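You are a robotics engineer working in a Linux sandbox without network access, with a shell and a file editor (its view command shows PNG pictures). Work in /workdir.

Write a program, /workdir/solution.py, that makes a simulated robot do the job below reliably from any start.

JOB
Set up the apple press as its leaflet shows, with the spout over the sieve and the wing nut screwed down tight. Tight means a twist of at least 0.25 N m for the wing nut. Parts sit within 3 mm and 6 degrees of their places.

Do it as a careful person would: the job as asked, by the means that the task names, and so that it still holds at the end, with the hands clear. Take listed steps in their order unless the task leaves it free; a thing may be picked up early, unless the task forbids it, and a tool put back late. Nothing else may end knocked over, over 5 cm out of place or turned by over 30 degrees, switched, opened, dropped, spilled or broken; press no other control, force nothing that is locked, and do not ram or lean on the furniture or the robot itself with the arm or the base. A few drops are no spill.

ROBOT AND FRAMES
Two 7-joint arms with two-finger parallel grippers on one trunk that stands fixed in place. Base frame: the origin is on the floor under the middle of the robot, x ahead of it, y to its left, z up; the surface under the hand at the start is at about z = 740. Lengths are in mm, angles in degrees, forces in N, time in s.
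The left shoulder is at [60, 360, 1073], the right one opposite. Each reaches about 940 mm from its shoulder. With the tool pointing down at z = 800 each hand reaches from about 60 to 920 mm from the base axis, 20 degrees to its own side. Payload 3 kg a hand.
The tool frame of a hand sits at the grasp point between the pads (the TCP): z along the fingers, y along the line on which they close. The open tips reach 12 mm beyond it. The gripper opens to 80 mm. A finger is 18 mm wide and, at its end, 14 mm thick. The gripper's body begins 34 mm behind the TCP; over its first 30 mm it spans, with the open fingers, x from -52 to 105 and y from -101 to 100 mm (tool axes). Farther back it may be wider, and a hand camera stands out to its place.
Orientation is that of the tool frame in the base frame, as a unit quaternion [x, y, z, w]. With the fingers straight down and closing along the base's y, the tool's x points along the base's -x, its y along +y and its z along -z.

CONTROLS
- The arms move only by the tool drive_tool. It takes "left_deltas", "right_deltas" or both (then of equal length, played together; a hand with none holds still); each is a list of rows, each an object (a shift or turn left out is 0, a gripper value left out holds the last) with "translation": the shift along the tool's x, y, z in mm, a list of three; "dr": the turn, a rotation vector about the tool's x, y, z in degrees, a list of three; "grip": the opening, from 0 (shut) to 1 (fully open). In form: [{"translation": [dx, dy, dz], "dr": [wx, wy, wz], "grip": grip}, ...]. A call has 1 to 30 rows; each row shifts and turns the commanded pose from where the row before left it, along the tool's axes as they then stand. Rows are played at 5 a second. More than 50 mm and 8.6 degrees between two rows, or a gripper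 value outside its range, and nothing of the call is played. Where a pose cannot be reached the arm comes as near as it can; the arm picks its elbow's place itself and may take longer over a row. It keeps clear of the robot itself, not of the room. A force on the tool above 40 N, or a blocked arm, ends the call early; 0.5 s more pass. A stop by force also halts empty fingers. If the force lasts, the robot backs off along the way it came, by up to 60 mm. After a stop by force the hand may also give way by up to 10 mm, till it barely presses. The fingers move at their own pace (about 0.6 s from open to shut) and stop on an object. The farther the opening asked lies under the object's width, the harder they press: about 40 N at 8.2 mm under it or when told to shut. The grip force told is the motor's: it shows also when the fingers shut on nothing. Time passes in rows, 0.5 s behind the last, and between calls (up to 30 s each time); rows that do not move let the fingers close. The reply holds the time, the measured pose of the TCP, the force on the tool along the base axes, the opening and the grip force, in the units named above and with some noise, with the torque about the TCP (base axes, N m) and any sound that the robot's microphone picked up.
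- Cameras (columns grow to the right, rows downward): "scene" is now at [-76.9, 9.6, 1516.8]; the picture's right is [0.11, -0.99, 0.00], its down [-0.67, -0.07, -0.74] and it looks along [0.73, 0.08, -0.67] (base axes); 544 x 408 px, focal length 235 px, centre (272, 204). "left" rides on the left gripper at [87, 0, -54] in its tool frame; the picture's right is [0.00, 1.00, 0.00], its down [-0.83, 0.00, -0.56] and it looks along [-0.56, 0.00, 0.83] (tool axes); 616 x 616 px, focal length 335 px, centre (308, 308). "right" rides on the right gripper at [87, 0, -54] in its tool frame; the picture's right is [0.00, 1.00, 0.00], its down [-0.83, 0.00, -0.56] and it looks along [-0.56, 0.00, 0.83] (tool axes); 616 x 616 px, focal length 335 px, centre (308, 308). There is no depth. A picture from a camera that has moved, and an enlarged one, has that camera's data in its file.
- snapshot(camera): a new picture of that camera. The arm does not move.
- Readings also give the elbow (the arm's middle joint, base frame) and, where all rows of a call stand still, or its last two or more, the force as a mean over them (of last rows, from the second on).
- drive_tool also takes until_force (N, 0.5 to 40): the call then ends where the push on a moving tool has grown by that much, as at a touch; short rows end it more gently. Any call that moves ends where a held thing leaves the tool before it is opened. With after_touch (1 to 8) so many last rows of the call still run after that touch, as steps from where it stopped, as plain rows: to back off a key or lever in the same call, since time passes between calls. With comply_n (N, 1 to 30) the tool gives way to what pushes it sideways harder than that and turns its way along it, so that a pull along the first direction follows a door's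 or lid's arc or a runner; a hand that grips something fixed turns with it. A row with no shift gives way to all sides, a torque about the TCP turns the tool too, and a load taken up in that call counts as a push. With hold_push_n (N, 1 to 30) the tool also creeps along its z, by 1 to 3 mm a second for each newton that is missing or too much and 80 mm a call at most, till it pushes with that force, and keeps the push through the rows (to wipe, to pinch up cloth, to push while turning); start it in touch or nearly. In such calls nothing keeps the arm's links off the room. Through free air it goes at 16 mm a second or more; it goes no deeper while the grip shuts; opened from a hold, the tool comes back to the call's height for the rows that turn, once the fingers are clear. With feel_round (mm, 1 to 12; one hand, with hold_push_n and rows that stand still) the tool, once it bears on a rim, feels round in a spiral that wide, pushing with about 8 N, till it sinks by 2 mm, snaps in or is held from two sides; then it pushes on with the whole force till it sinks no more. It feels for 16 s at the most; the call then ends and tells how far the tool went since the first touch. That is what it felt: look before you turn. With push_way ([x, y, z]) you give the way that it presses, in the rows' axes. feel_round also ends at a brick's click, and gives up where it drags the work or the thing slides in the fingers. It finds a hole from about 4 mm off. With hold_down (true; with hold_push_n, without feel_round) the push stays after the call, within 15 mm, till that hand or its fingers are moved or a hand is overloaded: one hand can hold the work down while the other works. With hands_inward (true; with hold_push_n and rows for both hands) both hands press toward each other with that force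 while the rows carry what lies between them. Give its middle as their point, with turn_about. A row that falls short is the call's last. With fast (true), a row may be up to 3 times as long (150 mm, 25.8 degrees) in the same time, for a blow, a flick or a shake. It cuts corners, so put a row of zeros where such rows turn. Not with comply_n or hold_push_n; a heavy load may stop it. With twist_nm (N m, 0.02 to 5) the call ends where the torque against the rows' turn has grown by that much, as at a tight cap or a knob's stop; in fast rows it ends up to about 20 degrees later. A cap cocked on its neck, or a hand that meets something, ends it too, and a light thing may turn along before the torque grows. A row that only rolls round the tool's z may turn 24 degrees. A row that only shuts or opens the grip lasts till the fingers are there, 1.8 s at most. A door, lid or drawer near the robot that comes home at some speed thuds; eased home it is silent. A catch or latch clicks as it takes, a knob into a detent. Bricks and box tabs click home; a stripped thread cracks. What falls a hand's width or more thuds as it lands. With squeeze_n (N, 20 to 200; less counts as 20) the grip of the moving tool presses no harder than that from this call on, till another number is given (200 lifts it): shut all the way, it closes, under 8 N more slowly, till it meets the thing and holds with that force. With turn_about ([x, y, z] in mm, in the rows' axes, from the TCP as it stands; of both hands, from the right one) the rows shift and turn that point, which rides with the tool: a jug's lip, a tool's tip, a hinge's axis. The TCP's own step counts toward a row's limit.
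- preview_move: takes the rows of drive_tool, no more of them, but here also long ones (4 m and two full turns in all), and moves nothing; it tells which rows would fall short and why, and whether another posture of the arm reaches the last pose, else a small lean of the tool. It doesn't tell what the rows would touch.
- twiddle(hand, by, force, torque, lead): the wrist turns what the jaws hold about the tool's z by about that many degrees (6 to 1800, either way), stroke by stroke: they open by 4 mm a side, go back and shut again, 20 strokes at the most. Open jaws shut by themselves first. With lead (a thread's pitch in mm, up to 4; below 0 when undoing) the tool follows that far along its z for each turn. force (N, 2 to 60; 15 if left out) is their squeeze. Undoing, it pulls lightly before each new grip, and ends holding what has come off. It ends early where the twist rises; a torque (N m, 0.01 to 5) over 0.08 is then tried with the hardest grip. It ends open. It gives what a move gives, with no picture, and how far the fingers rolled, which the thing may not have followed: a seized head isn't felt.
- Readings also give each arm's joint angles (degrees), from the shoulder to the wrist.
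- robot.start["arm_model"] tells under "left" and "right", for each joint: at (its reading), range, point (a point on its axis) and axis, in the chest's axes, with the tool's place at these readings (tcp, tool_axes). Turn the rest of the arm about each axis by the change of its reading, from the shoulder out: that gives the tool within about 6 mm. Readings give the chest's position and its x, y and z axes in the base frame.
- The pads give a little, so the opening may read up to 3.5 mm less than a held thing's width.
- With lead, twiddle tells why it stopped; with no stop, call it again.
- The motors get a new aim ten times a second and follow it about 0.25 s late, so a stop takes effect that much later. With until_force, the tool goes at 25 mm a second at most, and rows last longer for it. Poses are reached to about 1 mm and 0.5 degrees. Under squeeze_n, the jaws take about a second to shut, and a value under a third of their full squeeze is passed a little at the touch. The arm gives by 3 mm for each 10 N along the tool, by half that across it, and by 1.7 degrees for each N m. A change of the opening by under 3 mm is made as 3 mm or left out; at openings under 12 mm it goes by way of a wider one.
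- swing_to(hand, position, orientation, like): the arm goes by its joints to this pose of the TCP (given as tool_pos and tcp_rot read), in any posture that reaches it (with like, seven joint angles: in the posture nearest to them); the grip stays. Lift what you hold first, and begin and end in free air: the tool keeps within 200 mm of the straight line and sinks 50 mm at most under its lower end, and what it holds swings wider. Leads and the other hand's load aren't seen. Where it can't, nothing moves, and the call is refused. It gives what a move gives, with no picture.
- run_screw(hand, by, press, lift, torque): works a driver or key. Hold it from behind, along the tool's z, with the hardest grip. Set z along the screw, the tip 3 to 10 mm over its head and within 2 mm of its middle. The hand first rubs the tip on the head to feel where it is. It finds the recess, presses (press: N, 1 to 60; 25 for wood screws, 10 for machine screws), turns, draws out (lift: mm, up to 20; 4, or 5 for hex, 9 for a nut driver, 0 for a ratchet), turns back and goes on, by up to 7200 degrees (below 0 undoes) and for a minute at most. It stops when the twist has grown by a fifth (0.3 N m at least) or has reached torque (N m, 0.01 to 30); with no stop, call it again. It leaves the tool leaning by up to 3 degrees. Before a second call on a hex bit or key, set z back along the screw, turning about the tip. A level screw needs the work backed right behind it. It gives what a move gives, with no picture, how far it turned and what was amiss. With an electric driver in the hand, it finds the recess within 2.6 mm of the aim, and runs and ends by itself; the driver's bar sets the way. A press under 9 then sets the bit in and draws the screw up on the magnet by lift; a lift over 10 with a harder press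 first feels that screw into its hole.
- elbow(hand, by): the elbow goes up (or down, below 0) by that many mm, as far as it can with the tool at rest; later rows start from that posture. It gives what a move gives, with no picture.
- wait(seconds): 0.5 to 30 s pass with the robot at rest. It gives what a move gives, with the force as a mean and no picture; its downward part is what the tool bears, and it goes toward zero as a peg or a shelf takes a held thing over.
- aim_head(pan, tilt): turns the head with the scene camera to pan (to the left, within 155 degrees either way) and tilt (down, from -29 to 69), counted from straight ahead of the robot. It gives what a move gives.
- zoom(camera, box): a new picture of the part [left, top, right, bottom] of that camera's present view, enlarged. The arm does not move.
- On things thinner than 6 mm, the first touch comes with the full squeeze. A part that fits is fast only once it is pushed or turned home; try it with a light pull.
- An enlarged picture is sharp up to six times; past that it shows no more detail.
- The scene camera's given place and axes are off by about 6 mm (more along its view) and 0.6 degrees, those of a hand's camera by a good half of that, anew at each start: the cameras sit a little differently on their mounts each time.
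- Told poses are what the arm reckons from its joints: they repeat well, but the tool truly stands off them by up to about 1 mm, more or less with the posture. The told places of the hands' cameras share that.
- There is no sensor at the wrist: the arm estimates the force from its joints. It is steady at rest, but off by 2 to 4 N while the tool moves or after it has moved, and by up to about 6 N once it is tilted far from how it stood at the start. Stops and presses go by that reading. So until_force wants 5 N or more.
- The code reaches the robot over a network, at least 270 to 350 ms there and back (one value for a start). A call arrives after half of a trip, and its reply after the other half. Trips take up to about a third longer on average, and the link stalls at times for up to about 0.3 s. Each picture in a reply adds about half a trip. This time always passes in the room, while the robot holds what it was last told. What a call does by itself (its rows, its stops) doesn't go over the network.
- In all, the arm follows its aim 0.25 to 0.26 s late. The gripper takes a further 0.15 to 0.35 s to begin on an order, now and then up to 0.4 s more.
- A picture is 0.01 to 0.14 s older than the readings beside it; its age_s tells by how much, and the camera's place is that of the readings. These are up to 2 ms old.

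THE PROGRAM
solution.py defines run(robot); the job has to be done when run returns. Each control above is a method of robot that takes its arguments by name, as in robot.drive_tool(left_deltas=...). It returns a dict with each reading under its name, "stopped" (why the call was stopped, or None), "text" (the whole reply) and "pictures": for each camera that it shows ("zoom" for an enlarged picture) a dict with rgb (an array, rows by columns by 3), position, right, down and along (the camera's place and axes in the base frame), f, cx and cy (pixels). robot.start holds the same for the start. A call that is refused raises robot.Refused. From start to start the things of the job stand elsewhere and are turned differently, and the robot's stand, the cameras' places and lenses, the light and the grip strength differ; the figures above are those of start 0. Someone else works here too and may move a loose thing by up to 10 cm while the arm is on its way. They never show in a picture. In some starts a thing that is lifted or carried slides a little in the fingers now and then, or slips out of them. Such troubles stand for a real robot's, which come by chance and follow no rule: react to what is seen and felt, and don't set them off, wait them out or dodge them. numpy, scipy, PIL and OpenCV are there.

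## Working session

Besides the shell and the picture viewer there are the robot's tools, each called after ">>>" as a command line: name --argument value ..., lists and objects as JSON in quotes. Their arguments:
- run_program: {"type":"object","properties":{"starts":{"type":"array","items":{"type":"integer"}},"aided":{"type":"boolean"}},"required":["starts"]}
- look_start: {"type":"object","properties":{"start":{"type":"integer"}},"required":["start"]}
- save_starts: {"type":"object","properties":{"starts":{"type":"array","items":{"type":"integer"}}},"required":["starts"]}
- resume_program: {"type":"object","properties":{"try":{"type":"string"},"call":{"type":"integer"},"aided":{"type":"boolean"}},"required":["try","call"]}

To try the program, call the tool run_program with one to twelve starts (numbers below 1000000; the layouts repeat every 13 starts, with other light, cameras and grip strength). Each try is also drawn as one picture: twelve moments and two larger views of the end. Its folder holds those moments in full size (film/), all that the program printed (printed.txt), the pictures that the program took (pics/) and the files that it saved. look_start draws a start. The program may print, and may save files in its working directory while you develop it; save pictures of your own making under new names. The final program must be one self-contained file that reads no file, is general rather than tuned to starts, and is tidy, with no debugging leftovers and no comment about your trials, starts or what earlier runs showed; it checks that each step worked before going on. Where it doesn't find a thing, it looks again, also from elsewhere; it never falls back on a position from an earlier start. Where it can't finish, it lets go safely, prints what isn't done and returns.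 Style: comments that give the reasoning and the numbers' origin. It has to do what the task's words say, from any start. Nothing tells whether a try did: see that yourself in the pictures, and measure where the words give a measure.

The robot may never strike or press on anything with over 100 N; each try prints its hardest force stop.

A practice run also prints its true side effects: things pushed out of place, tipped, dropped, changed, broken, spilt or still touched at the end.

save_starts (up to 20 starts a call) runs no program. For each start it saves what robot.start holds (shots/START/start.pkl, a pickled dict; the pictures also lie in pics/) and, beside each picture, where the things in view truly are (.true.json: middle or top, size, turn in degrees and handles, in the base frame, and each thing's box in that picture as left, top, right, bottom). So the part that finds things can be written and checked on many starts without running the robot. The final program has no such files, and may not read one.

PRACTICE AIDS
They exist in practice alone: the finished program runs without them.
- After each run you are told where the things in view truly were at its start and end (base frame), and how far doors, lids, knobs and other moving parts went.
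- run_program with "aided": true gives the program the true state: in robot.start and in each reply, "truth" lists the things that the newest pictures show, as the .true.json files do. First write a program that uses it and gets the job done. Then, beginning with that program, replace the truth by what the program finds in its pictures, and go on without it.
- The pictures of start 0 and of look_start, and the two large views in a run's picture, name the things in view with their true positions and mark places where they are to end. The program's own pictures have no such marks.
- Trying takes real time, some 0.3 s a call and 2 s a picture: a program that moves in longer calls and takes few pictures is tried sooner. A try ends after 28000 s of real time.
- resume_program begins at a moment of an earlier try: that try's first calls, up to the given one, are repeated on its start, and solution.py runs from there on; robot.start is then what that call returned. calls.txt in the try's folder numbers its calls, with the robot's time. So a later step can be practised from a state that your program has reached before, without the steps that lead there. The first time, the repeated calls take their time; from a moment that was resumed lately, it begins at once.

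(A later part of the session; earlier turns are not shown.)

```bash
cd /workdir; sed -n 1,560p src/g_job.py
```

```text
# ======================================================================================
# The job, in three layers: moving and looking, planning, and handling.
# ======================================================================================
def aim(target, bearing, elevation, distance, flipped=False):
    """The tool's pose at which its camera looks at the target along this bearing, and down by this elevation.
    With the fingers straight down, the camera looks down by 55.8 degrees."""
    if flipped:
        T = turn((bearing + 180) * EZ) @ turn((180 - elevation - 55.8) * EY) @ DOWN
    else:
        T = turn(bearing * EZ) @ turn((elevation - 55.8) * EY) @ DOWN
    camera = T @ CAMERA
    return shift(*(np.array(target) - camera[:3, 2] * distance - camera[:3, 3])) @ T


def table_views(arm):
    """Two looks at the arm's half of the table from the robot's side, and two from straight above its far part."""
    s = arm.sign
    return [aim((700, s * 420, TABLE_Z), 0, 75, 450), aim((700, s * 120, TABLE_Z), -s * 15, 75, 450),
            aim((800, s * 100, TABLE_Z), s * 20, 90, 450, True), aim((830, s * 400, TABLE_Z), s * 20, 90, 450, True)]


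Shot = namedtuple("Shot", "picture tool opening")
Move = namedtuple("Move", "cost arm thing grasp source goal")  # source, goal: the part's pose before and after
NUT_SEAT = 247.2  # the plate's top above the table
TOUCH = 7.0  # N; the force reading wanders by up to 4
SEEN = 0.45  # a thing is there if this share of its edges is found
DOUBTFUL = 12.0  # a move that costs more may well fail, or leave the thing no easier to take
HANDY_REACH, HANDY_AIR = 600.0, 70.0  # a hand works best so far from its shoulder, and with so much air around a thing
BAG_TILT = 50.0  # a bag that is held by its ends can be brought so near to upright before the gripper's body is down


def by_its_ends(thing, grasp):
    return thing.kind is BAG and abs(grasp.pose[2, 1]) > 0.9


def passing(step, place):
    """Where a part comes down over its place: one with a notch keeps 5 mm further off the spindle's tip."""
    return place @ shift(y=5) if step.kind in (BAG, BOARD) else place


class Scene:
    """What is known of the table, and the moves that keep it known."""

    def __init__(self, robot):
        self.link = Link(robot)
        self.arms = [Arm(self.link, side) for side in ("left", "right")]
        self.things, self.built = [], []  # built: the parts in their places, in the order of the steps
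        self.stand = self.top = None
        self.clutter = np.zeros((1, 3))

    def press(self):
        """The parts of the finished press."""
        return [Thing(step.kind, self.stand.pose @ step.place) for step in STEPS]

    def room(self, without=None, finished=False):
        """What is in the way; if asked, with the finished press."""
        things = self.things + (self.press() if finished else [])
        return Room(np.vstack([self.clutter] + [t.points for t in things if t is not without and t.pose is not None]), self.top)

    def known(self):
        return [(t.kind.shape, t.pose) for t in self.things if t.pose is not None]

    def near(self, pose, without=None):
        """The things that may hide something at this pose."""
        return [(t.kind.shape, t.pose) for t in self.things
                if t is not without and t.pose is not None and norm(t.pose[:2, 3] - pose[:2, 3]) < 250]

    def loose(self):
        return [t for t in self.things if t is not self.stand and t not in self.built]

    def travel(self, arm, goal, opening=None):
        for other in self.arms:
            if other is not arm and norm(difference(other.home, other.pose)) > 10:
                self.follow_route(other, other.home)
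        self.follow_route(arm, goal, opening)

    def route(self, arm, goal, opening=None):
        load = apply(arm.grip, arm.held.kind.shape.skin[::4]) if arm.held else None
        return find_route(arm, arm.pose, arm.reading("joint angles")[6], goal, max(opening or 0, arm.opening),
                          self.room(arm.held), load)

    def may_meet_spindle(self, T):
        """Whether a hand at T, which spans 120 to each side, could meet the stand if that had been moved by 100."""
        return bool(self.stand and norm((T - self.stand.pose)[:2, 3]) < 220
                    and over_table(T, hand_boxes(FULL_OPENING)).min() < TIP_Z + 10)

    def follow_route(self, arm, goal, opening=None):
        """Goes briskly, but gently with a load, and by touch where an empty hand comes down beside the press."""
        way = self.route(arm, goal, opening)
        if way is None:
            raise Trouble(f"the {arm.side} hand has no free way")
        for wary, leg in itertools.groupby(way, lambda T: not arm.held and self.may_meet_spindle(T)):
            options = {"until_force": 3 * TOUCH} if wary else {}
            stopped = arm.drive(list(leg), 25 if arm.held else 45, opening=opening, rest=1, **options)
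            if stopped:
                raise Trouble(f"the {arm.side} hand was stopped on its way: {stopped}")
        if norm(difference(goal, arm.pose)) > 12:
            raise Trouble(f"the {arm.side} hand fell short")
        if goal is arm.home and not arm.held and arm.drift > 15:
            arm.regain_posture()
        elif goal[2, 3] > TABLE_Z + TIP_Z:
            arm.raise_elbow()

    def shoot(self, arm, points=None):
        """A picture by the hand's camera, enlarged to these points if there are any."""
        if points is None:
            picture = self.link.call("snapshot", camera=arm.side)["pictures"][arm.side]
        else:
            lens = self.link.robot.start["pictures"][arm.side]
            local = apply(inv(arm.pose @ arm.mount), points)
            pixels = local[:, :2] / local[:, 2:] * lens["f"] + (lens["cx"], lens["cy"])
            size = len(lens["rgb"])
            side = int(np.clip(np.ptp(pixels, axis=0).max() + 40, size / 4, size))
            left, top = np.clip((pixels.min(0) + pixels.max(0) - side) / 2, 0, size - side).astype(int).tolist()
            picture = self.link.call("zoom", camera=arm.side, box=[left, top, left + side, top + side])["pictures"]["zoom"]
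        camera = pose_of([picture["right"], picture["down"], picture["along"]], picture["position"])
        return Shot(picture, camera @ inv(CAMERA), arm.opening)

    @staticmethod
    def view_of(arm, shot):
        return hand_view(shot.picture, shift(*arm.offset) @ shot.tool, arm.mount, shot.opening)

    def look(self, arm):
        return self.view_of(arm, self.shoot(arm))

    def visit(self, arm, poses, points=None):
        """Yields a shot from each of these poses that the hand can get to."""
        for pose in poses:
            try:
                self.travel(arm, pose)
            except Trouble:
                continue
            if points is not None:
                self.link.call("wait", seconds=0.5)  # an enlarged picture would show the arm still settling
            yield self.shoot(arm, points)

    def overview(self):
        return [self.view_of(arm, shot) for arm in self.arms for shot in self.visit(arm, table_views(arm))]

    def still_there(self, thing, views):
        others = [(shape, pose) for shape, pose in self.known() if pose is not thing.pose]
        good = best_views(thing.kind, thing.pose, views, others)[:3]
        return fit(thing.kind.shape, thing.pose, good, (2, 2, 1, 0.5, 0.5, 2), others)[1] > SEEN

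    def survey(self):
        """Finds the stand, calibrates both hand cameras on it, and finds the parts and what else is in the way."""
        for arm in self.arms:
            arm.drive([raised(arm.pose, arm.home[2, 3] - arm.pose[2, 3]), arm.home])
        # A good calibration finds four fifths of the edges.  With fewer, the stand may have been moved meanwhile.
        for aside, enough in ((0, 0.75), (-25, 0.7), (-50, 0.6), (-75, 0.5)):
            shots = [(arm, shot) for arm in self.arms
                     for shot in self.visit(arm, shift(aside, aside * arm.sign) @ table_views(arm))]
            views = [self.view_of(*shot) for shot in shots]
            found = detect(STAND, views, table_map(views), [], 1, together=1, rise=5)
            if found:
                self.stand = Thing(STAND, flat_pose(*found[0][:2, 3], TABLE_Z, yaw_of(found[0])))
                self.things = [self.stand] + [Thing(kind) for kind in PARTS for _ in range(kind.count)]
                if all(self.calibrate(arm, [shot for taker, shot in shots if taker is arm], enough) for arm in self.arms[::-1]):
                    break
        else:
            raise Trouble("the stand was not found, or not seen well enough to calibrate the cameras on it")
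        views = [self.view_of(*shot) for shot in shots]
        self.top = table_map(views)
        for kind in PARTS:
            poses = detect(kind, views, self.within_reach(), self.known(), kind.count)
            for thing, pose in zip([t for t in self.things if t.kind is kind], poses):
                thing.pose = pose
        self.clutter = clutter(views, self.top, self.known())

    def calibrate(self, arm, wide_shots, enough):
        """Looks at the stand from four sides.  A camera that is off its told place would see it move.
        Returns whether enough of the stand's edges were found."""
        middle = apply(self.stand.pose, (-30, 0, 60))
        poses = [aim(middle, arm.sign * bearing, elevation, distance)
                 for bearing, elevation, distance in ((40, 70, 360), (-20, 56, 380), (-90, 60, 380), (-140, 80, 360))]
        shots, offsets = list(wide_shots), []
        for shot in self.visit(arm, poses, self.stand.points):
            shots.append(shot)
            offsets.append(arm.pose[:3, 3] - shot.tool[:3, 3])
        arm.offset = np.mean(offsets or [arm.offset], 0)
        mount, arm.stand, share = calibrate([(self.view_of(arm, shot), shift(*arm.offset) @ shot.tool)
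                                             for shot in shots], self.stand.pose)
        if share > enough:
            arm.mount, self.stand.pose = mount, arm.stand
        return share > enough

    def within_reach(self):
        """The cells of the table on which a part may lie: the arms reach 940."""
        far = np.min([norm(grid(*AREA) - arm.shoulder[:2]) for arm in self.arms], 0)
        return self.top & (far < 960).reshape(self.top.shape)

    def look_around(self, spot, points=None):
        """The nearer arm, and up to four of its views of a spot from different sides, enlarged to the points if any."""
        target = np.r_[spot[:2], TABLE_Z + (120 if norm(spot[:2] - self.stand.pose[:2, 3]) < 120 else 30)]
        arm = min(self.arms, key=lambda a: norm(a.shoulder - target))
        bearing = heading(target - arm.shoulder)
        sides = [(-65, 62), (0, 62), (65, 62), (0, 90), (35, 50), (-35, 50), (0, 45)]
        poses = [aim(target, bearing + aside, elevation, 370, elevation == 90) for aside, elevation in sides]
        return arm, [self.view_of(arm, shot) for shot in itertools.islice(self.visit(arm, poses, points), 4)]

    def find_at(self, kind, spot, views, last_seen):
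        """Looks for a part in views of a spot: as it was last seen, resting nearby, in its place, then lying anyhow.
        Returns its pose, or None."""
        known, nearby = self.known(), self.top & (norm(grid(*AREA) - spot[:2]) < 200).reshape(self.top.shape)
        guesses = ([] if last_seen is None else [last_seen]) + detect(kind, views, nearby, known, 1)
        guesses += [t.pose for t in self.press()[len(self.built):][:1] if t.kind is kind and norm((t.middle - spot)[:2]) < 150]
        found = [(None, 0.0)] + [settle(kind, T, views, known) for T in guesses]
        # Up to half of a model's edges meet some edge by chance, so the search widens unless clearly more are found.
        for tilts, enough in (((0, 22.5), 0.7), (np.arange(45, 181, 22.5), 0.6)):
            if max(merit for _, merit in found) < enough:
                found.append(find_fallen(kind, views, spot, known, tilts))
        pose, merit = max(found, key=lambda entry: entry[1])
        return pose if merit > SEEN else None

    def confirm(self, thing, pose):
        """Checks a find in enlarged views, which also tell a thing from its like turned over: by the edges found, less
        those missed.  Returns the arm that saw it, or None."""
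        kind, known, guess = thing.kind, self.known(), Thing(thing.kind, pose)
        arm, views = self.look_around(guess.middle, guess.middle + 1.4 * (guess.points - guess.middle))
        found = [settle(kind, T, views, known) for T in spun(kind, pose, [0 * EX, 180 * pose[:3, 0], 180 * pose[:3, 1]]) if views]
        found = [(edge_count(kind.shape, T, views) * (merit - SEEN), T) for T, merit in found if merit > SEEN]
        thing.pose = max(found, key=lambda entry: entry[0], default=(0, None))[1]
        return arm if found else None

    def search(self, thing):
        """Looks for a part where it was last seen, then wherever its colour shows.  Returns the arm that saw it."""
        spots, tried = [] if thing.pose is None else [thing.middle], []
        last_seen, thing.pose = thing.pose, None  # it is no longer in the way there
        for wide in (False, True):
            if wide:
                likely = likely_places(thing.kind, self.overview(), self.within_reach(), self.known(), 3)
                spots = [apply(T, thing.kind.shape.middle) for T in likely] + [self.stand.middle]
            for spot in spots:
                if all(norm((spot - other)[:2]) > 60 for other in tried):
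                    tried.append(spot)
                    views = self.look_around(spot)[1]
                    pose = self.find_at(thing.kind, spot, views, None if wide else last_seen) if len(views) > 1 else None
                    arm = pose is not None and self.confirm(thing, pose)
                    if arm:
                        return arm
        raise Trouble(f"a {thing.kind.name} was not found")


class Planner(Scene):
    """Chooses hands, grasps and moves.  A cost of 1 is about that of a strained posture or a narrow gap."""

    def __init__(self, robot):
        super().__init__(robot)
        self.mishaps = Counter()  # by arm and grasp

    @contextmanager
    def supposing(self, things):
        """Lets plans be made as if only these things were there."""
        real, self.things = self.things, things
        try:
            yield
        finally:
            self.things = real

    def over_stand(self, thing):
        """Whether a loose part lies where the press is built."""
        local = apply(inv(self.stand.pose), thing.points)
        return ((local[:, 2] > 17) & ((norm(local[:, :2]) < 85) | (norm(local[:, :2] - (RING_X, 0)) < 45))).any()

    def lift_for(self, thing):
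        """How far a part has to go straight up: over the spindle's tip, if it lies on the press."""
        if norm((thing.middle - self.stand.pose[:3, 3])[:2]) > 70:
            return LOOK_HEIGHT
        return max(LOOK_HEIGHT, TABLE_Z + TIP_Z + 25 - thing.points[:, 2].min())
< truncated lines 270-326 >
...for pose in self.landings(thing.kind, thing.kind.rest, self.free_spots(thing, (first, second), False)):
                if moves and self.cheapest(moves).cost < least + 1.0:
                    break
                there = self.cheapest(self.joined(
                    before, self.rate(first, thing, [m.grasp for m in before], [pose], LOOK_HEIGHT, room)))
                on = there and self.cheapest(self.joined(
                    self.rate(second, thing, [m.grasp for m in after], turns_of(thing.kind, pose), LOOK_HEIGHT, room), after))
                if on:
                    moves.append(there._replace(cost=there.cost + on.cost))
        return self.cheapest(moves)

    def plan_landing(self, start):
        """The move on from this start to a free spot.  What the hand can't turn upright it sets down tilted,
        so that it tips the rest of the way, or at least comes to lie better for the next try."""
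        arm, thing, kind = start.arm, start.thing, start.thing.kind
        spots, room, now = self.free_spots(thing, [arm], True), self.room(thing), slant(kind, start.source)
        if by_its_ends(thing, start.grasp):
            # It is set on the edge of its bottom, and the hand needs room to go on from there: see stand_up.
            poses = [T for T in self.landings(BAG, turn(-np.sign(start.grasp.pose[1, 2]) * BAG_TILT * EX), spots)
                     if room.air_on_way(shift(*-90 * T[:2, 2]) @ T @ start.grasp.pose, start.grasp, LOOK_HEIGHT)]
            return poses and self.cheapest(self.joined([start], self.rate(arm, thing, [start.grasp], poses, LOOK_HEIGHT, room)))
        attitudes = [kind.rest, start.source]
        if now > FALLEN:
            closing = unit((start.source @ start.grasp.pose)[:3, 1] * (1, 1, 0))
            attitudes += [turn(angle * closing) @ start.source for angle in span(130, 10)]
            attitudes += [turn((x, y, 0)) @ kind.rest for tilt in range(10, 51, 8) for x, y in arc(tilt)]
        for fall in (0, 30)[:1 + (kind is PLATE)] if spots else ():  # let go from higher up, the hand can lean further
            options = []
            for attitude in attitudes:
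                tool = raised(self.landings(kind, attitude, spots[:1])[0], fall) @ start.grasp.pose
                if over_table(tool, hand_boxes(opening_for(start.grasp))).min() > 1:
                    final = toppled(kind, attitude)
                    if slant(kind, final) < max(now - FALLEN, FALLEN):
                        options.append((slant(kind, final) / 5 + tilt_of(final @ inv(attitude)) / 10 + fall / 10, attitude))
            for cost, attitude in sorted(options, key=lambda option: option[0])[:10]:
                poses = raised(self.landings(kind, attitude, spots), fall)
                move = self.cheapest(self.joined([start], self.rate(arm, thing, [start.grasp], poses, LOOK_HEIGHT, room)))
                if move:
                    return move._replace(cost=move.cost + cost)
        return None

    def pushing_starts(self, arm, thing, way):
        """The best holds from which to push a thing this way.  It may veer off or tip, so these cost more than a drag."""
        points, centre = thing.points, thing.points.mean(0)
        behind = centre + way * (((points - centre) @ way).min() - 20)
        behind[2] = max(TABLE_Z + 3, points[:, 2].max() - 34)  # the gripper's body, 46 behind the tips, passes over it
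        pushes = [press._replace(beside=True) for press in presses_at([behind], thing.pose)]
        return [m._replace(cost=m.cost + 6)
                for m in self.best_few(self.rate(arm, thing, pushes, [thing.pose], LOOK_HEIGHT, self.room()))]

    def dragging_starts(self, arm, thing):
        """The best holds from which to drag a thing by its top.  What is tall or has fallen over may tip, roll or jam under
        the fingers.  It is dragged so as a last resort, over the near end of its foot, as when its far side is out of reach."""
        if thing.kind in (BLOCK, BOARD, NUT) and not thing.fallen:
            return self.best_few(self.departures(arm, thing, PRESSES))
        points, z = thing.points, thing.points[:, 2]
        foot, top = points[z < z.min() + 1.5], points[z > z.max() - 1.5]
        far = norm((foot - arm.shoulder)[:, :2])
        presses = presses_at([top[norm((top - foot[far < far.min() + 22].mean(0))[:, :2]).argmin()]], thing.pose)
        return [m._replace(cost=m.cost + DOUBTFUL)
                for m in self.best_few(self.rate(arm, thing, presses, [thing.pose], LOOK_HEIGHT, self.room()))]

    @staticmethod
    def free_lengths(points, way, room):
        """How far a thing can slide this way, drawing away from its neighbours and staying on the table."""
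        lengths, brink = [], min(30, room.inside_edge(points).min())
        for length in (50, 100, 150):
            gone = np.linspace(0, length, 11)
            air = np.array([room.tree.query(points + way * by)[0].min() for by in gone])
            if (air > np.minimum(8, air[0] - 1.5 + 0.15 * gone)).all() and room.inside_edge(points + way * length).min() >= brink:
                lengths.append(length)
        return lengths

    def plan_drag(self, thing):
        """The cheapest straight drag or push after which a hand can take the thing, or else has it plainly handier."""
        moves, room, finished = [], self.room(thing), self.room(thing, finished=True)
        points, grasps = thing.points[::3], (ALL_GRASPS if thing.fallen else GRASPS)[thing.kind.name]
        if points[:, 2].min() > TABLE_Z + 4:
            return None

        def bother(moved):
            off_reach = min(abs(norm((moved.mean(0) - arm.shoulder)[:2]) - HANDY_REACH) for arm in self.arms)
            return off_reach + 3 * max(0, HANDY_AIR - finished.tree.query(moved)[0].min())

        drags = [m for arm in self.arms for m in self.dragging_starts(arm, thing)]
        for way in np.c_[arc(1.0, count=20), np.zeros(20)]:
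            lengths = self.free_lengths(points, way, room)
            starts = drags + [m for arm in self.arms if lengths for m in self.pushing_starts(arm, thing, way)]
            for length in lengths:
                poses = [shift(*way * length * part) for part in (0.33, 0.67, 1)]
                move = next((m for m in self.best_few(starts, 20) if all(
                    self.cheapest(self.rate(m.arm, thing, [m.grasp], [T @ m.source], LOOK_HEIGHT, room)) for T in poses)), None)
                if move:
                    goal, gain = poses[-1] @ move.source, bother(points) - bother(points + way * length)
                    after = min(m.cost + m.grasp.cost for arm in self.arms
                                for m in self.rate(arm, thing, grasps, turns_of(thing.kind, goal), LOOK_HEIGHT, finished))
                    after = min(after, 30 - gain / 50 if gain > 25 else np.inf)
                    moves.append(move._replace(cost=move.cost + after + length / 100, goal=goal))
        return self.cheapest(moves)

    def plan_tipping(self, thing):
        """A board that lies aslant on its batten offers no hold.  A short drag on its top edge tips it the other way."""
        points = thing.points
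        top = points[points[:, 2] > points[:, 2].max() - 2].mean(0)
        presses = [Grasp(inv(thing.pose) @ flat_pose(*top + 15 * EZ, yaw) @ DOWN, 0, 0, 0) for yaw in range(0, 360, 30)]
        room = self.room()
        move = self.cheapest(m for arm in self.arms for m in self.rate(arm, thing, presses, [thing.pose], LOOK_HEIGHT, room))
        pull = 22 * unit((top - points.mean(0)) * (1, 1, 0))  # past its balance, which is 13 away
        return move and move._replace(goal=shift(*pull) @ move.source)

    def handiest_starts(self, thing):
        table = GRASPS if lean_of(thing.kind, thing.pose) < 10 else ALL_GRASPS
        return [m for arm in self.arms for m in self.best_few(self.departures(arm, thing, table), 16)]

    def plan_turning(self, start):
        """The move on from this start that leaves a fallen thing lying as it does, but so that it can be righted."""
        arm, thing, room = start.arm, start.thing, self.room(start.thing)
        ends = [self.rate(arm, thing, [start.grasp], [pose], LOOK_HEIGHT, room)[0]
                for pose in self.landings(thing.kind, start.source, self.free_spots(thing, [arm], False)[:1])]
        for move in self.best_few(self.joined([start] * len(ends), ends), 12):
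            moved = Thing(thing.kind, move.goal)
            with self.supposing([moved if t is thing else t for t in self.things]):
                if any(map(self.plan_landing, self.handiest_starts(moved))):
                    return move
        return None

    def plan_aside(self, thing):
        """The cheapest move of a thing to somewhere handier, by any means."""
        starts = self.handiest_starts(thing)
        move = self.cheapest(map(self.plan_landing, starts))
        if not move and starts and thing.fallen:
            move = self.plan_turning(self.cheapest(starts))
        if not move and thing.kind is BOARD and 110 < tilt_of(thing.pose) < 165:
            move = self.plan_tipping(thing)
        return move or self.plan_drag(thing)

    def plan_freeing(self, thing):
        """Like plan_aside; but rather than a doubtful move of the thing, one of a neighbour that is in the way to it."""
        move = self.plan_aside(thing)
        cost = move.cost if move else np.inf
        for other in sorted(self.loose(), key=lambda t: norm(t.middle - thing.middle))[1:5] if cost > DOUBTFUL else ():
            with self.supposing([t for t in self.things if t is not other]):
                freed = self.plan_aside(thing)
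            clearing = freed and freed.cost < cost - 5 and self.plan_aside(other)
            if clearing:
                return clearing
        return move

    def plan_fetch(self):
        """An early move of a part that the hands could hardly get at past the press when its turn has come."""
        for thing in self.loose():
            last = max(k for k, step in enumerate(STEPS) if step.kind is thing.kind)
            with self.supposing([self.stand, thing] + self.press()[:last]):
                later = min(m.cost + m.grasp.cost for arm in self.arms for m in self.departures(arm, thing))
                drag = np.isinf(later) and self.plan_drag(thing)
            if np.isinf(later) and not (drag and drag.cost < DOUBTFUL):
                move = self.plan_freeing(thing)
            else:
                move = self.plan_aside(thing) if later > 4 else None
                move = move if move and move.cost < min(later - 1, DOUBTFUL) else None
            if move:
                return move
        return None

    def plan_truing(self, thing, cage, way, angle):
        """The move that shifts the cage, or a bag in it, this way, and turns a bag by this angle.  The cage's wall does
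        the pushing; but a bag that has to turn, or to go along its flat side, is dragged by its top."""
        def best_hold(held, grasps, poses):
            return self.cheapest(self.best_few(
                m for arm in self.arms for m in self.rate(arm, held, grasps, poses, self.lift_for(held), self.room()))[:1])

        along, across = np.abs(way @ thing.pose[:3, :2])
        move = thing.kind is BAG and abs(angle) > 3 and best_hold(thing, WIDE_PRESSES, [thing.pose])
        if move:  # it slips under the fingertips, and follows about half of their motion
            return move._replace(goal=shift(*1.5 * way) @ spun(BAG, move.source, [1.7 * angle * EZ])[0])
        if thing.kind is BAG and along > max(across, 1.8):
            move = best_hold(thing, PRESSES[BAG.name], [thing.pose])
            return move and move._replace(goal=shift(*way + 2 * unit(way)) @ move.source)  # the bag leans, the arm gives
        # The cage is taken in line with its way, or it would swivel.
        return best_hold(cage, RIM_HOLDS, [T for T in turns_of(CAGE, cage.pose) if abs(T[:3, 0] @ unit(way)) > 0.75])

    def plan_step(self, step):
        """The next move toward this step, and whether it ends in the step's place."""
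        things = [t for t in self.loose() if t.kind is step.kind]
        strays = sorted(filter(self.over_stand, self.loose()), key=lambda t: -t.points[:, 2].max())
        if len(strays) > 1 or strays and strays[0] not in things:
            return self.plan_freeing(strays[0]), False
        fetch = not strays and step.kind is PAN and self.plan_fetch()
        if fetch:
            return fetch, False
        things, starts, ends, direct = strays or things, [], [], []
        # A nut that has landed on its hub is already the way up that the spindle wants.
        table = ALL_GRASPS if step.kind is NUT and tilt_of(things[0].pose) < FALLEN else GRASPS
        ready = [t for t in things if table is ALL_GRASPS or not t.fallen]
        for arm in self.arms:
            arrivals = self.arrivals(arm, things[0], step, table[step.kind.name])
            ends += arrivals
            for thing in ready:
                departures = self.departures(arm, thing, table)
                starts += departures
                direct += self.joined(departures, arrivals)
        move = self.cheapest(direct)
        detour = self.plan_detour(starts, ends) if not move or move.cost > 4 else None
        if move and not (detour and detour.cost + 1 < move.cost):
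            return move, True
        return detour or self.cheapest(map(self.plan_freeing, things)), False

    def plan(self, step):
        """Like plan_step, but with free ways to the part and on to its goal."""
        for _ in range(12):
            move, final = self.plan_step(step)
            if not move:
                break
            arm, thing, grasp = move.arm, move.thing, move.grasp
            start, opening = move.source @ grasp.pose, opening_for(grasp)
            end = (raised(passing(step, move.goal), step.over - step.drop) if final else raised(move.goal, HOVER)) @ grasp.pose
            load, q7 = apply(inv(grasp.pose), thing.kind.shape.skin[::4]), arm.chain.postures(start[None])[0][0, 6]
            if (self.route(arm, backed(start, grasp.back, self.lift_for(thing)), opening)
                    and (not grasp.width or find_route(arm, raised(start, 30), q7, end, opening, self.room(thing), load))):
                return move, final
            self.mishaps[arm, id(grasp)] += 8
        if self.built and self.built[-1].kind is CAGE and any(map(self.over_stand, self.loose())):
            self.built.pop()  # what has sunk into the cage can be reached once the cage is off
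        for arm in self.arms:
            arm.margin = 0.0  # the next plan may be tighter
        raise Trouble(f"no hand can get at a {step.kind.name}")


class Job(Planner):
    def __init__(self, robot):
        super().__init__(robot)
        self.move, self.tight, self.flaws = None, False, []
        self.checks = 0  # how often the pan or bag that was placed last may still be looked at and trued up

    def approach(self, move):
```

View /workdir/runs/081_start1035/film.png

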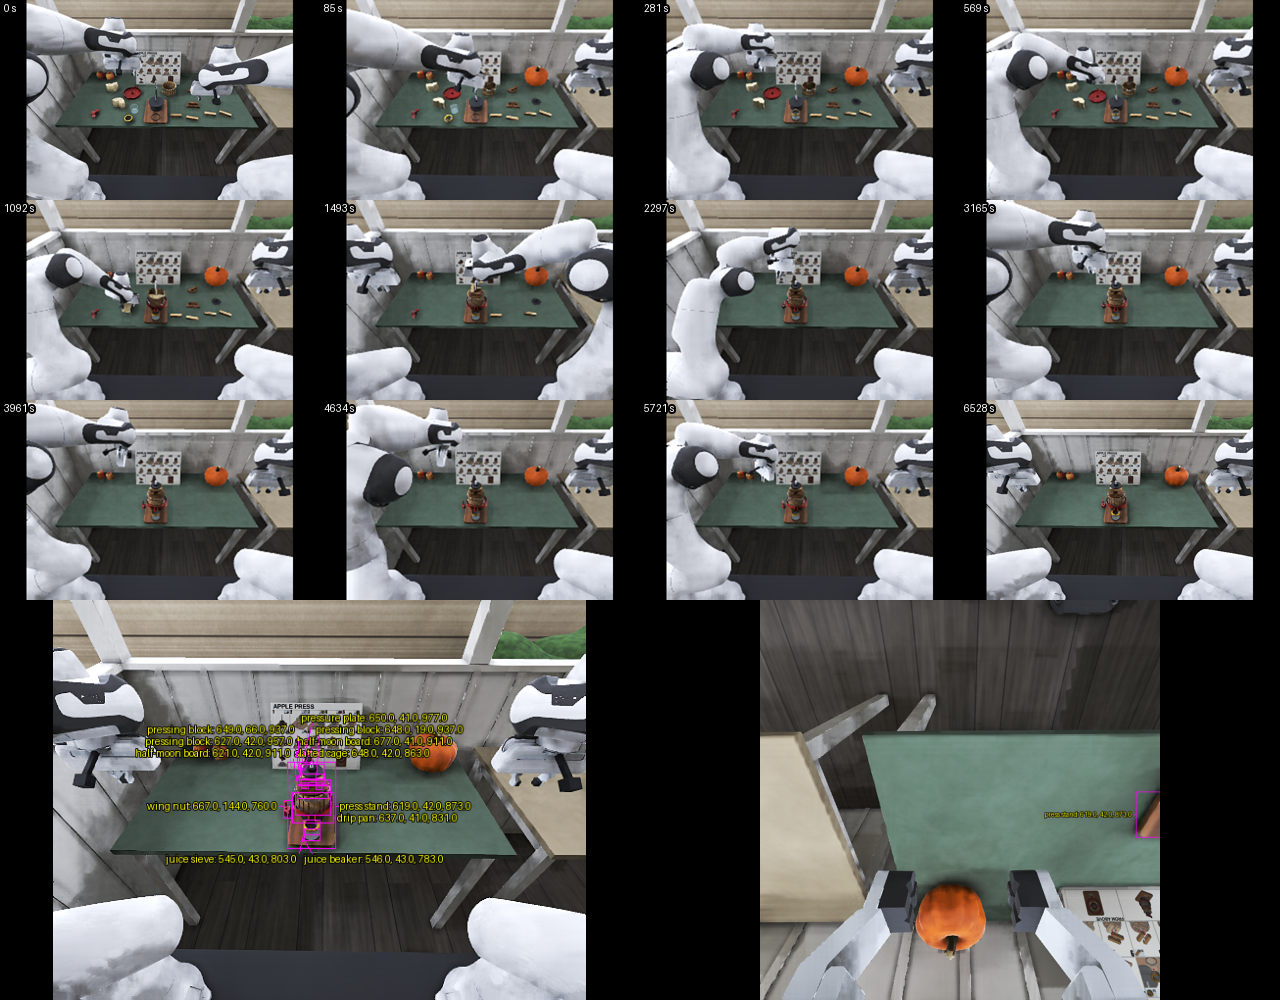

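```bash
cd /workdir; sed -n 560,820p src/g_job.py
```

```text
    def approach(self, move):
        """Looks at the thing from above its grasp, and goes on to 4 mm short of the grasp, which it returns."""
        arm, thing, grasp = move.arm, move.thing, move.grasp
        height = self.lift_for(thing)
        self.travel(arm, backed(move.source @ grasp.pose, grasp.back, height), opening_for(grasp))
        views, others = [self.look(arm)], self.near(move.source, thing)
        pose, share = locate(thing.kind, move.source, views, 6, 6, others)
        if thing in self.built and edge_count(thing.kind.shape, move.source, views, others) < 40:
            pose = move.source  # little of it shows from here, but it has just been measured from four sides
        elif share < SEEN:
            raise Trouble(f"a {thing.kind.name} was not where it had been")
        thing.pose, tool = pose, pose @ grasp.pose
        last = [backed(tool, grasp.back), backed(tool, 4)] if grasp.back else [raised(tool, 4)]
        if arm.drive([backed(tool, grasp.back, height - 20), *last], until_force=TOUCH):
            raise Trouble(f"the fingers met something on their way to a {thing.kind.name}")
        return tool

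    def close_on(self, move, look=True):
        arm, thing, grasp = move.arm, move.thing, move.grasp
        tool = self.approach(move)
        if arm.drive([tool], until_force=TOUCH) and norm((tool - arm.pose)[:3, 3]) > 5.5:
            raise Trouble(f"the fingers met something on their way to a {thing.kind.name}")
        arm.drive([], opening=0, rest=1)
        arm.held, arm.grasp, arm.grip = thing, grasp, inv(arm.pose) @ thing.pose
        if not arm.holding or arm.opening > grasp.width + 4 or look and self.measure_grip(arm, True) < SEEN:
            self.let_go(arm, thing.pose, self.lift_for(thing))
            raise Trouble(f"the fingers did not close on a {thing.kind.name} as they should")

    def lift(self, arm, height):
        """Lifts the held thing with a light pull.  One that is stuck is let go where it was."""
        thing, start = arm.held, arm.pose
        if arm.drive([raised(start, height)], until_force=2 * TOUCH):
            arm.drive([start], until_force=TOUCH)
            self.let_go(arm, arm.pose @ arm.grip, self.lift_for(thing))
            raise Trouble(f"a {thing.kind.name} is stuck")

    def take(self, move):
        self.close_on(move)
        self.lift(move.arm, self.lift_for(move.thing) if self.over_stand(move.thing) else 30)

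    def measure_grip(self, arm, closed_now=False):
        """Finds how the thing sits in the fingers, and returns the share of its edges found.  One picture says little
        about its distance, so the pose that was measured on the table counts until the picture plainly differs."""
        if not arm.holding:
            return 0.0
        shape, shot = arm.held.kind.shape, self.shoot(arm)
        views, tool = [self.view_of(arm, shot)], shift(*arm.offset) @ shot.tool
        others, last = self.near(tool, arm.held), tool @ arm.grip
        # Closing centres a thing and squares it to the pads; after that it can only slide and turn between them,
        # and sag and swivel if it is held by a thin wall.
        sag = 1.0 if arm.grasp.width < 10 else 0.1
        spread = (0.12, 0.7, 0.12, 0.5, 0.2, 0.7) if closed_now else (0.12, 0.1, 0.12, sag, 0.3, sag)
        pose, share = fit(shape, last, views, spread, others, tool)
        if share < 0.8:
            angles = grid(span(21, 3), span(4.5 * sag, 1.5), span(9 * sag, 4.5))
            axes = np.array([tool[:3, 1], unit(np.cross(tool[:3, 1], EZ)), EZ])
            poses = [nudged(tool, np.r_[0, 0, 0, rotvec]) @ arm.grip for rotvec in angles @ axes]
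            slides = grid(span(12, 1.5), [0], span(12, 1.5))
            slid = scan(shape, poses, slides @ tool[:3, :3].T, views, 1.0, others,
                        0.002 * norm(angles)[:, None] + 0.004 * norm(slides))
            slid, better = fit(shape, slid, views, (1, 0.3, 1, max(2 * sag, 0.3), 2, max(2 * sag, 0.3)), others, tool)
            better *= min(1.0, edge_count(shape, slid, views, others) / max(edge_count(shape, pose, views, others), 1) + 0.2)
            if better > share + 0.15:
                pose, share = slid, better
        if arm.held.kind is BAG and share < 0.87:  # its round side lets it twist every way
            twisted, better = max((settle(BAG, T, views, others) for T in (last, pose)), key=lambda entry: entry[1])
            if better > max(share + 0.09, 0.8):
                pose, share = twisted, better
        if share > SEEN:
            arm.grip, arm.held.pose = inv(tool) @ pose, pose
        return share

    def check_grip(self, arm, goal, step):
        """Makes sure that the held thing still sits so that the hand can put it at the goal."""
        thing, name = arm.held, step.kind.name
        if self.measure_grip(arm) < (0.7 if step.drop else SEEN):  # what sinks out of reach can't be taken again
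            raise Trouble(f"a {name} is not plainly seen in the fingers")
        if step.drop and arm.opening < arm.grasp.width - 2 and sum(self.mishaps.values()) < 2:  # worth a new grasp or two
            raise Trouble(f"a {name} is wedged askew between the fingers, and would spring aside")
        held_as, end = arm.grasp._replace(pose=inv(arm.grip)), raised(goal, step.drop)
        if norm(difference(held_as.pose, arm.grasp.pose)) > 5 and not self.cheapest(
                self.rate(arm, thing, [held_as], [end], step.over - step.drop, self.room(thing))):
            raise Trouble(f"a {name} has slid too far in the fingers")

    def check_stand(self, arm):
        """Makes sure that the stand is still under the hand, if any of it shows past the parts."""
        views, others = [self.look(arm)], self.near(arm.stand, self.stand)
        if (edge_count(STAND.shape, arm.stand, views, others) > 10
                and fit(STAND.shape, arm.stand, views, (2, 2, 1, 0.5, 0.5, 2), others)[1] < 0.35):
            self.find_stand(views)
            raise Trouble("the stand was not where it had been")

    def bring(self, arm, goal, step):
        """Carries the held thing over the goal, and down to where it is about to go in."""
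        way = [raised(passing(step, goal), step.over), raised(passing(step, goal), step.entry), raised(goal, step.entry)]
        self.travel(arm, way[0] @ inv(arm.grip))
        self.check_grip(arm, goal, step)
        self.check_stand(arm)
        if arm.drive(way @ inv(arm.grip), until_force=TOUCH):
            raise Trouble(f"a {step.kind.name} met something on its way down")

    def insert(self, arm, goal, step):
        """Lowers the held thing to where the hand can let it go.  If it catches, it is tried 1 and 2 mm to each side."""
        for aside in np.vstack([(0, 0), arc(1.0, count=4), arc(2.0, 22, 382, 8)]):
            self.check_grip(arm, goal, step)
            tool = shift(*aside) @ goal @ inv(arm.grip)
            arm.drive([raised(tool, step.entry)], rest=1)
            before, height = np.inf, step.entry
            while height < before - 20:  # what was stopped after a good way has only rubbed
                arm.drive([raised(tool, step.drop or -2.5)], until_force=TOUCH)
                before, height = height, (arm.pose - tool)[2, 3]
                if height < step.drop + 1.5:
                    return
            arm.drive([raised(arm.pose, step.entry - height)], speed=10, rest=1)
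        raise Trouble(f"a {step.kind.name} would not go in")

    def put(self, move, step):
        """Takes a part to its place and checks it there.  The opening pads may flick a light part aside by 2 mm.
        Where nothing guides it, it is set anew if it is 1.3 off: the measuring and the nut's twist add up to 1 each."""
        arm, thing, goal = move.arm, move.thing, raised(move.goal, -step.drop)
        self.take(move)
        self.bring(arm, goal, step)
        for may_set_anew in (True, True, False) if thing.kind in (BOARD, BLOCK) else (False,):
            self.insert(arm, goal, step)
            if step.kind is NUT:  # it is held from the side, with one finger under its wing
                self.let_go(arm, goal, 0, BACK_OFF)
            else:
                self.let_go(arm, goal, step.over - step.drop)
            pose = self.measured(thing, [self.look(arm)])
            if pose is None or not (may_set_anew and 0.43 < self.misfit(arm, pose, step) < 1.3):
                break
            self.close_on(move._replace(source=pose))
            self.lift(arm, step.entry)
        if not self.accept(arm, thing, pose):
            raise Trouble(f"a {step.kind.name} does not seem to be in its place")

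    @staticmethod
    def let_go(arm, pose, lift, back=0.0):
        """Opens the fingers, and leaves the thing at this pose: along the fingers, then upward."""
        arm.held.pose, arm.held, back = pose, None, back or arm.grasp.back
        arm.drive([], opening=min(max(opening_for(arm.grasp), arm.opening + 6), FULL_OPENING), rest=2)
        if arm.drive([backed(arm.pose, back, height) for height in (0, lift)], until_force=2 * TOUCH):
            raise Trouble("the fingers caught on something")

    def lay_down(self, arm, pose):
        """Sets the held thing on the table, with the hand as planned: one that has slid settles as it is let go."""
        thing, tool = arm.held, pose @ arm.grasp.pose
        self.travel(arm, raised(tool, HOVER))
        self.measure_grip(arm)
        planned, held = (apply(T, thing.kind.shape.skin)[:, 2].min() for T in (pose, tool @ arm.grip))
        arm.drive([raised(tool, planned - held - 2.5)], until_force=TOUCH)
        if by_its_ends(thing, arm.grasp) and tilt_of(pose) < BAG_TILT + 5:
            pose = self.stand_up(arm)
            self.let_go(arm, pose, LOOK_HEIGHT)
        else:
            self.let_go(arm, arm.pose @ arm.grip, LOOK_HEIGHT)
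        self.see_resting(arm, thing, pose, 10)

    @staticmethod
    def stand_up(arm):
        """A bag that stands on the edge of its bottom would fall back, as it balances at a tilt of about 33 degrees.
        The fingers open, and the upper one draws it on round that edge.  Returns the pose that the bag is left in."""
        bag = Thing(BAG, arm.pose @ arm.grip)
        arm.drive([], opening=FULL_OPENING, rest=2)
        edge = shift(*bag.points[bag.points[:, 2].argmin()])
        tip = max(apply(arm.pose, [(0, side * FULL_OPENING / 2, 12) for side in (1, -1)]), key=lambda point: point[2])
        axis = unit(np.cross(bag.pose[:3, 2], EZ))
        turns = [edge @ turn(angle * axis) @ inv(edge) for angle in np.linspace(0, tilt_of(bag.pose), 9)]
        # The fingertip rises a little off its circle, so that it never wedges the bag against the table.
        arm.drive([shift(*apply(T, tip) - tip + 0.6 * k * EZ) @ arm.pose for k, T in enumerate(turns)], until_force=2 * TOUCH)
        upright = turns[-1] @ bag.pose
        return raised(upright, TABLE_Z - upright[2, 3])

    def drag(self, move):
        """Slides a thing to the move's goal, with the fingers beside it or pressing on its top."""
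        arm, thing, tool = move.arm, move.thing, self.approach(move)
        pull = move.goal @ inv(move.source)
        if move.grasp.beside:
            arm.drive([tool, pull @ tool], until_force=2 * TOUCH)
        elif arm.drive([raised(tool, -14)], until_force=TOUCH):
            arm.drive([pull @ arm.pose], 8, 1, hold_push_n=6, push_way=(-arm.pose[2, :3]).tolist())
        else:
            raise Trouble(f"the fingers did not meet a {thing.kind.name}")
        thing.pose = move.goal
        arm.drive([raised(arm.pose, self.lift_for(thing))], speed=20, rest=1)

    def see_resting(self, arm, thing, pose, within):
        """Finds a thing that was just left on the table at about this pose."""
        thing.pose, share = locate(thing.kind, pose, [self.look(arm)], within, 2 * within, self.near(pose, thing))
        if share < 0.6 or lean_of(thing.kind, pose) > 5:
            self.search(thing)

    @staticmethod
    def misfit(arm, pose, step):
        """How far a part is from its place, as a share of the 3 mm and 6 degrees that the task allows."""
        miss, middle = inv(arm.stand @ step.place) @ pose, step.kind.shape.middle
        if step.kind is NUT:  # it may be anywhere on its way down the thread
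            miss = raised(miss, np.clip(-miss[2, 3], 0, step.place[2, 3] - NUT_SEAT))
        turned = wrap(yaw_of(miss), step.kind.period) if step.kind not in (BEAKER, SIEVE, CAGE, PLATE, NUT) else 0
        return max(norm(apply(miss, middle) - middle) / 3, abs(turned) / 6, tilt_of(miss) / 6)

    def in_place(self, arm, pose, step):
        """A little is left for the error of measuring.  A bag, and the cage that it has sunk into, are trued up afterwards."""
        trued = step.kind is BAG or step.kind is CAGE and any(thing.kind is BAG for thing in self.built)
        return pose is not None and self.misfit(arm, pose, step) < (4 if trued else 0.87)

    def measured(self, thing, views):
        """The pose of a part on the press, or None if it isn't seen.  A block that has slid lengthwise still fits
        on its long edges, and a bag that has turned by a stitch on its seam, so these are tried, too."""
        others = self.near(thing.pose, thing)

        def fitted(T):
            return fit(thing.kind.shape, T, views, (2, 2, 0.7, 1, 1, 3), others)

        expected, best = fitted(thing.pose), fitted(locate(thing.kind, thing.pose, views, 14, 12, others)[0])
        pose, share = best if best[1] > expected[1] + 0.05 else expected
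        if thing.kind is BAG:
            pose, share = max((fitted(pose @ turn(k * STITCH * EZ)) for k in (0, -1, 1)), key=lambda entry: entry[1])
        return pose if share > SEEN else None

    def accept(self, arm, thing, pose):
        """Counts the next step as done if the part, seen at this pose, is in its place."""
        step = STEPS[len(self.built)]
        if thing.kind is not step.kind or not self.in_place(arm, pose, step):
            return False
        self.built.append(thing)
        self.mishaps.clear()
        for hand in self.arms:
            hand.margin = ARM_MARGIN
        self.checks = {PAN.name: 4, BAG.name: 7}.get(thing.kind.name, 0)
        return True

    def true_pan(self):
        """The pan may creep round between the pads, and from above a finger may hide its spout.  Measures it from
        several sides, and turns it by its rim if the spout is off by more than a third of what is allowed."""
        pan = self.built[-1]
        self.checks -= 1
        arm, views = self.look_around(pan.middle, pan.points)
        place, others = arm.stand @ STEPS[len(self.built) - 1].place, self.near(pan.pose, pan)
        pose = scan(PAN.shape, spun(PAN, place, np.outer(span(21, 1.5), EZ)), np.zeros((1, 3)), views, 1.0, others)
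        pose, share = fit(PAN.shape, pose, views, (2, 2, 0.7, 1, 1, 3), others)
        if share < SEEN:
            raise Trouble("the pan is not seen in its place")
        pan.pose, miss = pose, wrap(yaw_of(place) - yaw_of(pose))
        holds = self.best_few(m for hand in self.arms for m in self.departures(hand, pan)) if abs(miss) > 2 else []
        if holds and self.checks:
            self.move, hub = holds[0], shift(*pose[:3, 3])
            arm, twist = self.move.arm, hub @ turn(miss * EZ) @ inv(hub)
            self.close_on(self.move, look=False)
            arm.drive([twist @ arm.pose], spin=1.5, rest=2, until_force=2 * TOUCH)
            self.let_go(arm, twist @ pose, self.lift_for(pan))
        else:
            self.checks = 0
            if abs(miss) > 5:
                self.built.pop()  # it has to come off again

    def true_bags(self):
        """A bag may be kicked aside as it lands, and in the cage no finger fits beside it.  Measures the cage and the
        bags, and moves the worst of them if it is off its place by more than 0.62 of what is allowed.  The cage may
        swivel 2 mm off as it is let go, so the last two moves are kept for what is worse than that."""
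        steps = {thing: step for thing, step in zip(self.built, STEPS) if thing.kind in (CAGE, BAG)}
```

```bash
cd /workdir; sed -n 820,1052p src/g_job.py
```

```text
        steps = {thing: step for thing, step in zip(self.built, STEPS) if thing.kind in (CAGE, BAG)}
        cage, *bags = steps
        self.checks -= 1
        arm, views = self.look_around(cage.middle, cage.points)
        for thing in steps:
            pose = self.measured(thing, views)
            if pose is None:
                raise Trouble(f"a {thing.kind.name} is not seen in its place")
            thing.pose = pose
        misfits = {thing: self.misfit(arm, thing.pose, step) for thing, step in steps.items()}
        worst = max(steps, key=misfits.get)
        place = Thing(worst.kind, arm.stand @ steps[worst].place)
        miss, angle = (place.middle - worst.middle) * (1, 1, 0), wrap(yaw_of(place.pose) - yaw_of(worst.pose))
        if self.checks and misfits[worst] > (0.62 if self.checks > 2 else 0.78):
            self.move = self.plan_truing(worst, cage, miss, angle)
        if not self.move:
            self.checks = 0
            if misfits[worst] > 0.95 and len(bags) == 1:
                self.built.pop()  # the bag has to come out again
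            elif misfits[worst] > 0.95:
                self.flaws.append(f"a {worst.kind.name} is off its place, and no finger can move it")
        elif self.move.thing is cage:
            self.slide_cage(self.move, None if worst is cage else unit(miss))
        else:
            self.drag(self.move)

    def slide_cage(self, move, way):
        """Takes the cage by its wall, slides it this way against a bag by all its play, and brings it to the middle."""
        arm, cage = move.arm, move.thing
        self.close_on(move, look=False)
        centred = shift(*(arm.stand - cage.pose)[:2, 3]) @ cage.pose
        tool = centred @ move.grasp.pose
        if way is not None:
            arm.drive([shift(*3.8 * way) @ tool], speed=2, rest=2)  # the cage has 2.8 of play, and the arm stays 1 short
        arm.creep_to(tool)
        self.let_go(arm, centred, self.lift_for(cage))

    def advance(self):
        """Does the next move."""
        self.move = None
        for arm in self.arms:
            if arm.drift > 60:
                self.travel(arm, arm.home)
        unchecked = self.built[-1].kind if self.built and self.checks else None
        if unchecked is PAN:
            self.true_pan()
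        elif unchecked is BAG:
            self.true_bags()
        elif len(self.built) == len(STEPS):
            self.screw()
        else:
            self.work_on(STEPS[len(self.built)])

    def work_on(self, step):
        """Puts the step's part in its place, or else shifts a part so that this can be done."""
        move, final = self.plan(step)
        self.move, arm, thing = move, move.arm, move.thing
        if not move.grasp.width:
            self.drag(move)
            self.see_resting(arm, thing, move.goal, 25)
        elif not final:
            self.take(move)
            self.lay_down(arm, move.goal)
        else:
            self.put(move, step)

    def empty_hand(self, arm):
        thing = arm.held
        thing.pose = arm.pose @ arm.grip
        if not arm.holding:
            arm.held = None
            return
        under_tip = TABLE_Z + TIP_Z - thing.points[:, 2].min()
        if self.over_stand(thing) and under_tip > 0:
            self.lift(arm, under_tip + 10)
        move = self.plan_landing(Move(0.0, arm, thing, arm.grasp, arm.pose @ inv(arm.grasp.pose), None))
        free = move and self.route(arm, raised(move.goal @ arm.grasp.pose, HOVER))
        self.lay_down(arm, move.goal if free else self.move.source)

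    def recover(self):
        """After a trouble: empties the hands and looks at everything again, first at the part that was handled."""
        for arm in self.arms:
            if arm.held:
                self.empty_hand(arm)
        handled = [thing for thing in self.loose() if self.move and thing is self.move.thing]
        for thing in handled:
            self.accept(self.search(thing), thing, thing.pose)
        views = self.overview()
        if not self.still_there(self.stand, views):
            self.find_stand(views)
        for thing in self.loose():
            if thing not in handled and (thing.pose is None or not self.still_there(thing, views)):
                self.accept(self.search(thing), thing, thing.pose)
        self.inspect()
        self.clutter = clutter(views, self.top, self.known())

    def follow_stand(self, push):
        """Where the stand has been pushed, what is built on it has gone along."""
        for thing in [self.stand] + self.built:
            thing.pose = push @ thing.pose
        for arm in self.arms:
            arm.stand = push @ arm.stand

    def find_stand(self, views):
        """What is built on the stand hides much of it, so each guess is judged with that in place."""
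        last = self.stand.pose
        for guess in likely_places(STAND, views, self.top, [], 3):
            pose = locate(STAND, guess, best_views(STAND, guess, views, ())[:1] or views, 18, 180)[0]
            self.follow_stand(pose @ inv(self.stand.pose))
            if self.still_there(self.stand, views):
                return
        self.follow_stand(last @ inv(self.stand.pose))

    def inspect(self):
        """Looks whether the stand and the parts that lie open on it are still in their places.  A part that is found
        elsewhere counts as loose again, and so do those of the later steps."""
        arm, views = self.look_around(self.stand.pose[:3, 3], np.vstack([t.points for t in [self.stand] + self.built]))
        pose, share = locate(STAND, arm.stand, views, 14, 8, self.near(arm.stand, self.stand))
        if share > SEEN and norm(difference(pose, arm.stand)) > 1.5:  # less is the error of measuring
            self.follow_stand(pose @ inv(arm.stand))
        for k, (thing, step) in enumerate(zip(self.built, STEPS)):
            later = [t.kind for t in self.built[k + 1:]]
            if NUT in later or later.count(BAG) == 2:  # nothing comes out from under these
                continue
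            place = thing.pose
            shown, whole = (edge_count(thing.kind.shape, place, views, hiding) for hiding in (self.near(place, thing), ()))
            if shown > 0.5 * whole and not self.in_place(arm, self.measured(thing, views), step):
                try:
                    if not self.in_place(self.search(thing), thing.pose, step):
                        del self.built[k:]
                        return
                except Trouble:
                    self.flaws.append(f"a {thing.kind.name} can't be made out on the press, though it is nowhere else")
                thing.pose = place

    def see_nut(self, arm, nut):
        """Finds the nut on the spindle under the hand.  Returns its height over the seat."""
        seated = flat_pose(*apply(arm.stand, NUT_SEAT * EZ), yaw_of(arm.pose @ DOWN))
        views, others = [self.look(arm)], self.near(seated, nut)
        shifts = grid(span(1, 1), span(1, 1), np.arange(12))
        pose = scan(NUT.shape, spun(NUT, seated, np.outer(span(90, 3), EZ)), shifts, views, 1.0, others)
        pose, share = fit(NUT.shape, pose, views, (0.7, 0.7, 1, 0.01, 0.01, 5), others)
        if share < SEEN:
            raise Trouble("the nut is not seen on the spindle")
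        nut.pose = pose
        return (pose - seated)[2, 3]

    def screw(self):
        """Runs the nut down with the half-open fingers as a spanner on its wings."""
        nut, tight = self.built[-1], False
        # Over the seat, the wings' tops come down from 50 to 40.  The fingertips are 12 under the TCP, the body 34 over it.
        above, astride = 72, 31

        def tool_at(arm, height, yaw):
            return flat_pose(*apply(arm.stand, (NUT_SEAT + height) * EZ), yaw) @ DOWN

        options = [(arm.chain.postures(tool_at(arm, above, yaw)[None])[1][0], arm, yaw)
                   for arm in self.arms for yaw in yaw_of(nut.pose) + np.array([0, 180])]
        _, arm, yaw = min(options, key=lambda option: option[0])
        self.travel(arm, tool_at(arm, above, yaw), 42)
        for _ in range(20):  # 10 mm at a pitch of 1.75 make twelve half turns
            if arm.free_roll[1] > 180:
                arm.roll(-180)
            height = self.see_nut(arm, nut)
            if tight and height > 3:
                raise Trouble("the nut binds above its seat")
            if tight:
                self.tight = True
                return
            yaw = yaw_of(arm.pose @ DOWN)
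            if abs(wrap(yaw_of(nut.pose) - yaw, 180)) > 15:
                yaw += wrap(yaw_of(nut.pose) - yaw, 180)
                arm.drive([tool_at(arm, above, yaw)])
            if arm.drive([tool_at(arm, astride, yaw)], until_force=TOUCH):
                raise Trouble("the fingers met the nut's wings")
            tight = arm.roll(arm.free_roll[0], 8, twist_nm=0.42) and self.feels_tight(arm)
            arm.roll(-45)  # back to the middle between the wings
            arm.drive([raised(arm.pose, above - astride)])
        raise Trouble("the nut does not get tight")

    @staticmethod
    def feels_tight(arm):
        """Turns on by small steps until the twist is plain at rest.  Its reading wanders by 0.2 N m."""
        for _ in range(8):
            arm.roll(2, rest=1)
            if arm.reading("ft_torque")[2] > 0.55:
                return True
        return False

    def assemble(self):
        """Moves on until the nut is tight.  Gives up when the same trouble comes a fifth time at one step."""
        troubles, shaken = Counter(), any(thing.pose is None for thing in self.things)
        for _ in range(7 * len(STEPS)):
            try:
                if shaken:
                    self.recover()
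                shaken = False
                self.advance()
            except Trouble as trouble:
                shaken = True
                troubles[len(self.built), str(trouble)] += 1
                if max(troubles.values()) == 5:
                    raise
                print(f"Looking again: {trouble}.")
                if self.move:
                    self.mishaps[self.move.arm, id(self.move.grasp)] += 1
            if self.tight:
                return
        raise Trouble("too many moves were needed")

    def withdraw(self):
        """Leaves the hands empty and clear.  What is still held is lowered until it rests, and let go there."""
        for arm in sorted(self.arms, key=lambda a: not a.held):
            try:
                if arm.held and arm.holding:
                    arm.drive([raised(arm.pose, TABLE_Z - arm.pose[2, 3])], until_force=TOUCH)
                    self.let_go(arm, arm.pose @ arm.grip, LOOK_HEIGHT)
                arm.held = None
                self.follow_route(arm, arm.home)
            except Trouble as trouble:
                print(f"While withdrawing: {trouble}.")


def run(robot):
    job = Job(robot)
    try:
        job.survey()
        job.assemble()
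        print("The press is set up and the nut is tight" + "".join(f"; but {flaw}" for flaw in job.flaws) + ".")
    except Trouble as trouble:
        undone = [f"placing a {step.kind.name}" for step in STEPS[len(job.built):]] + ["tightening the nut"]
        print(f"Giving up: {trouble}. Not done: {', '.join(undone)}.")
    job.withdraw()
```

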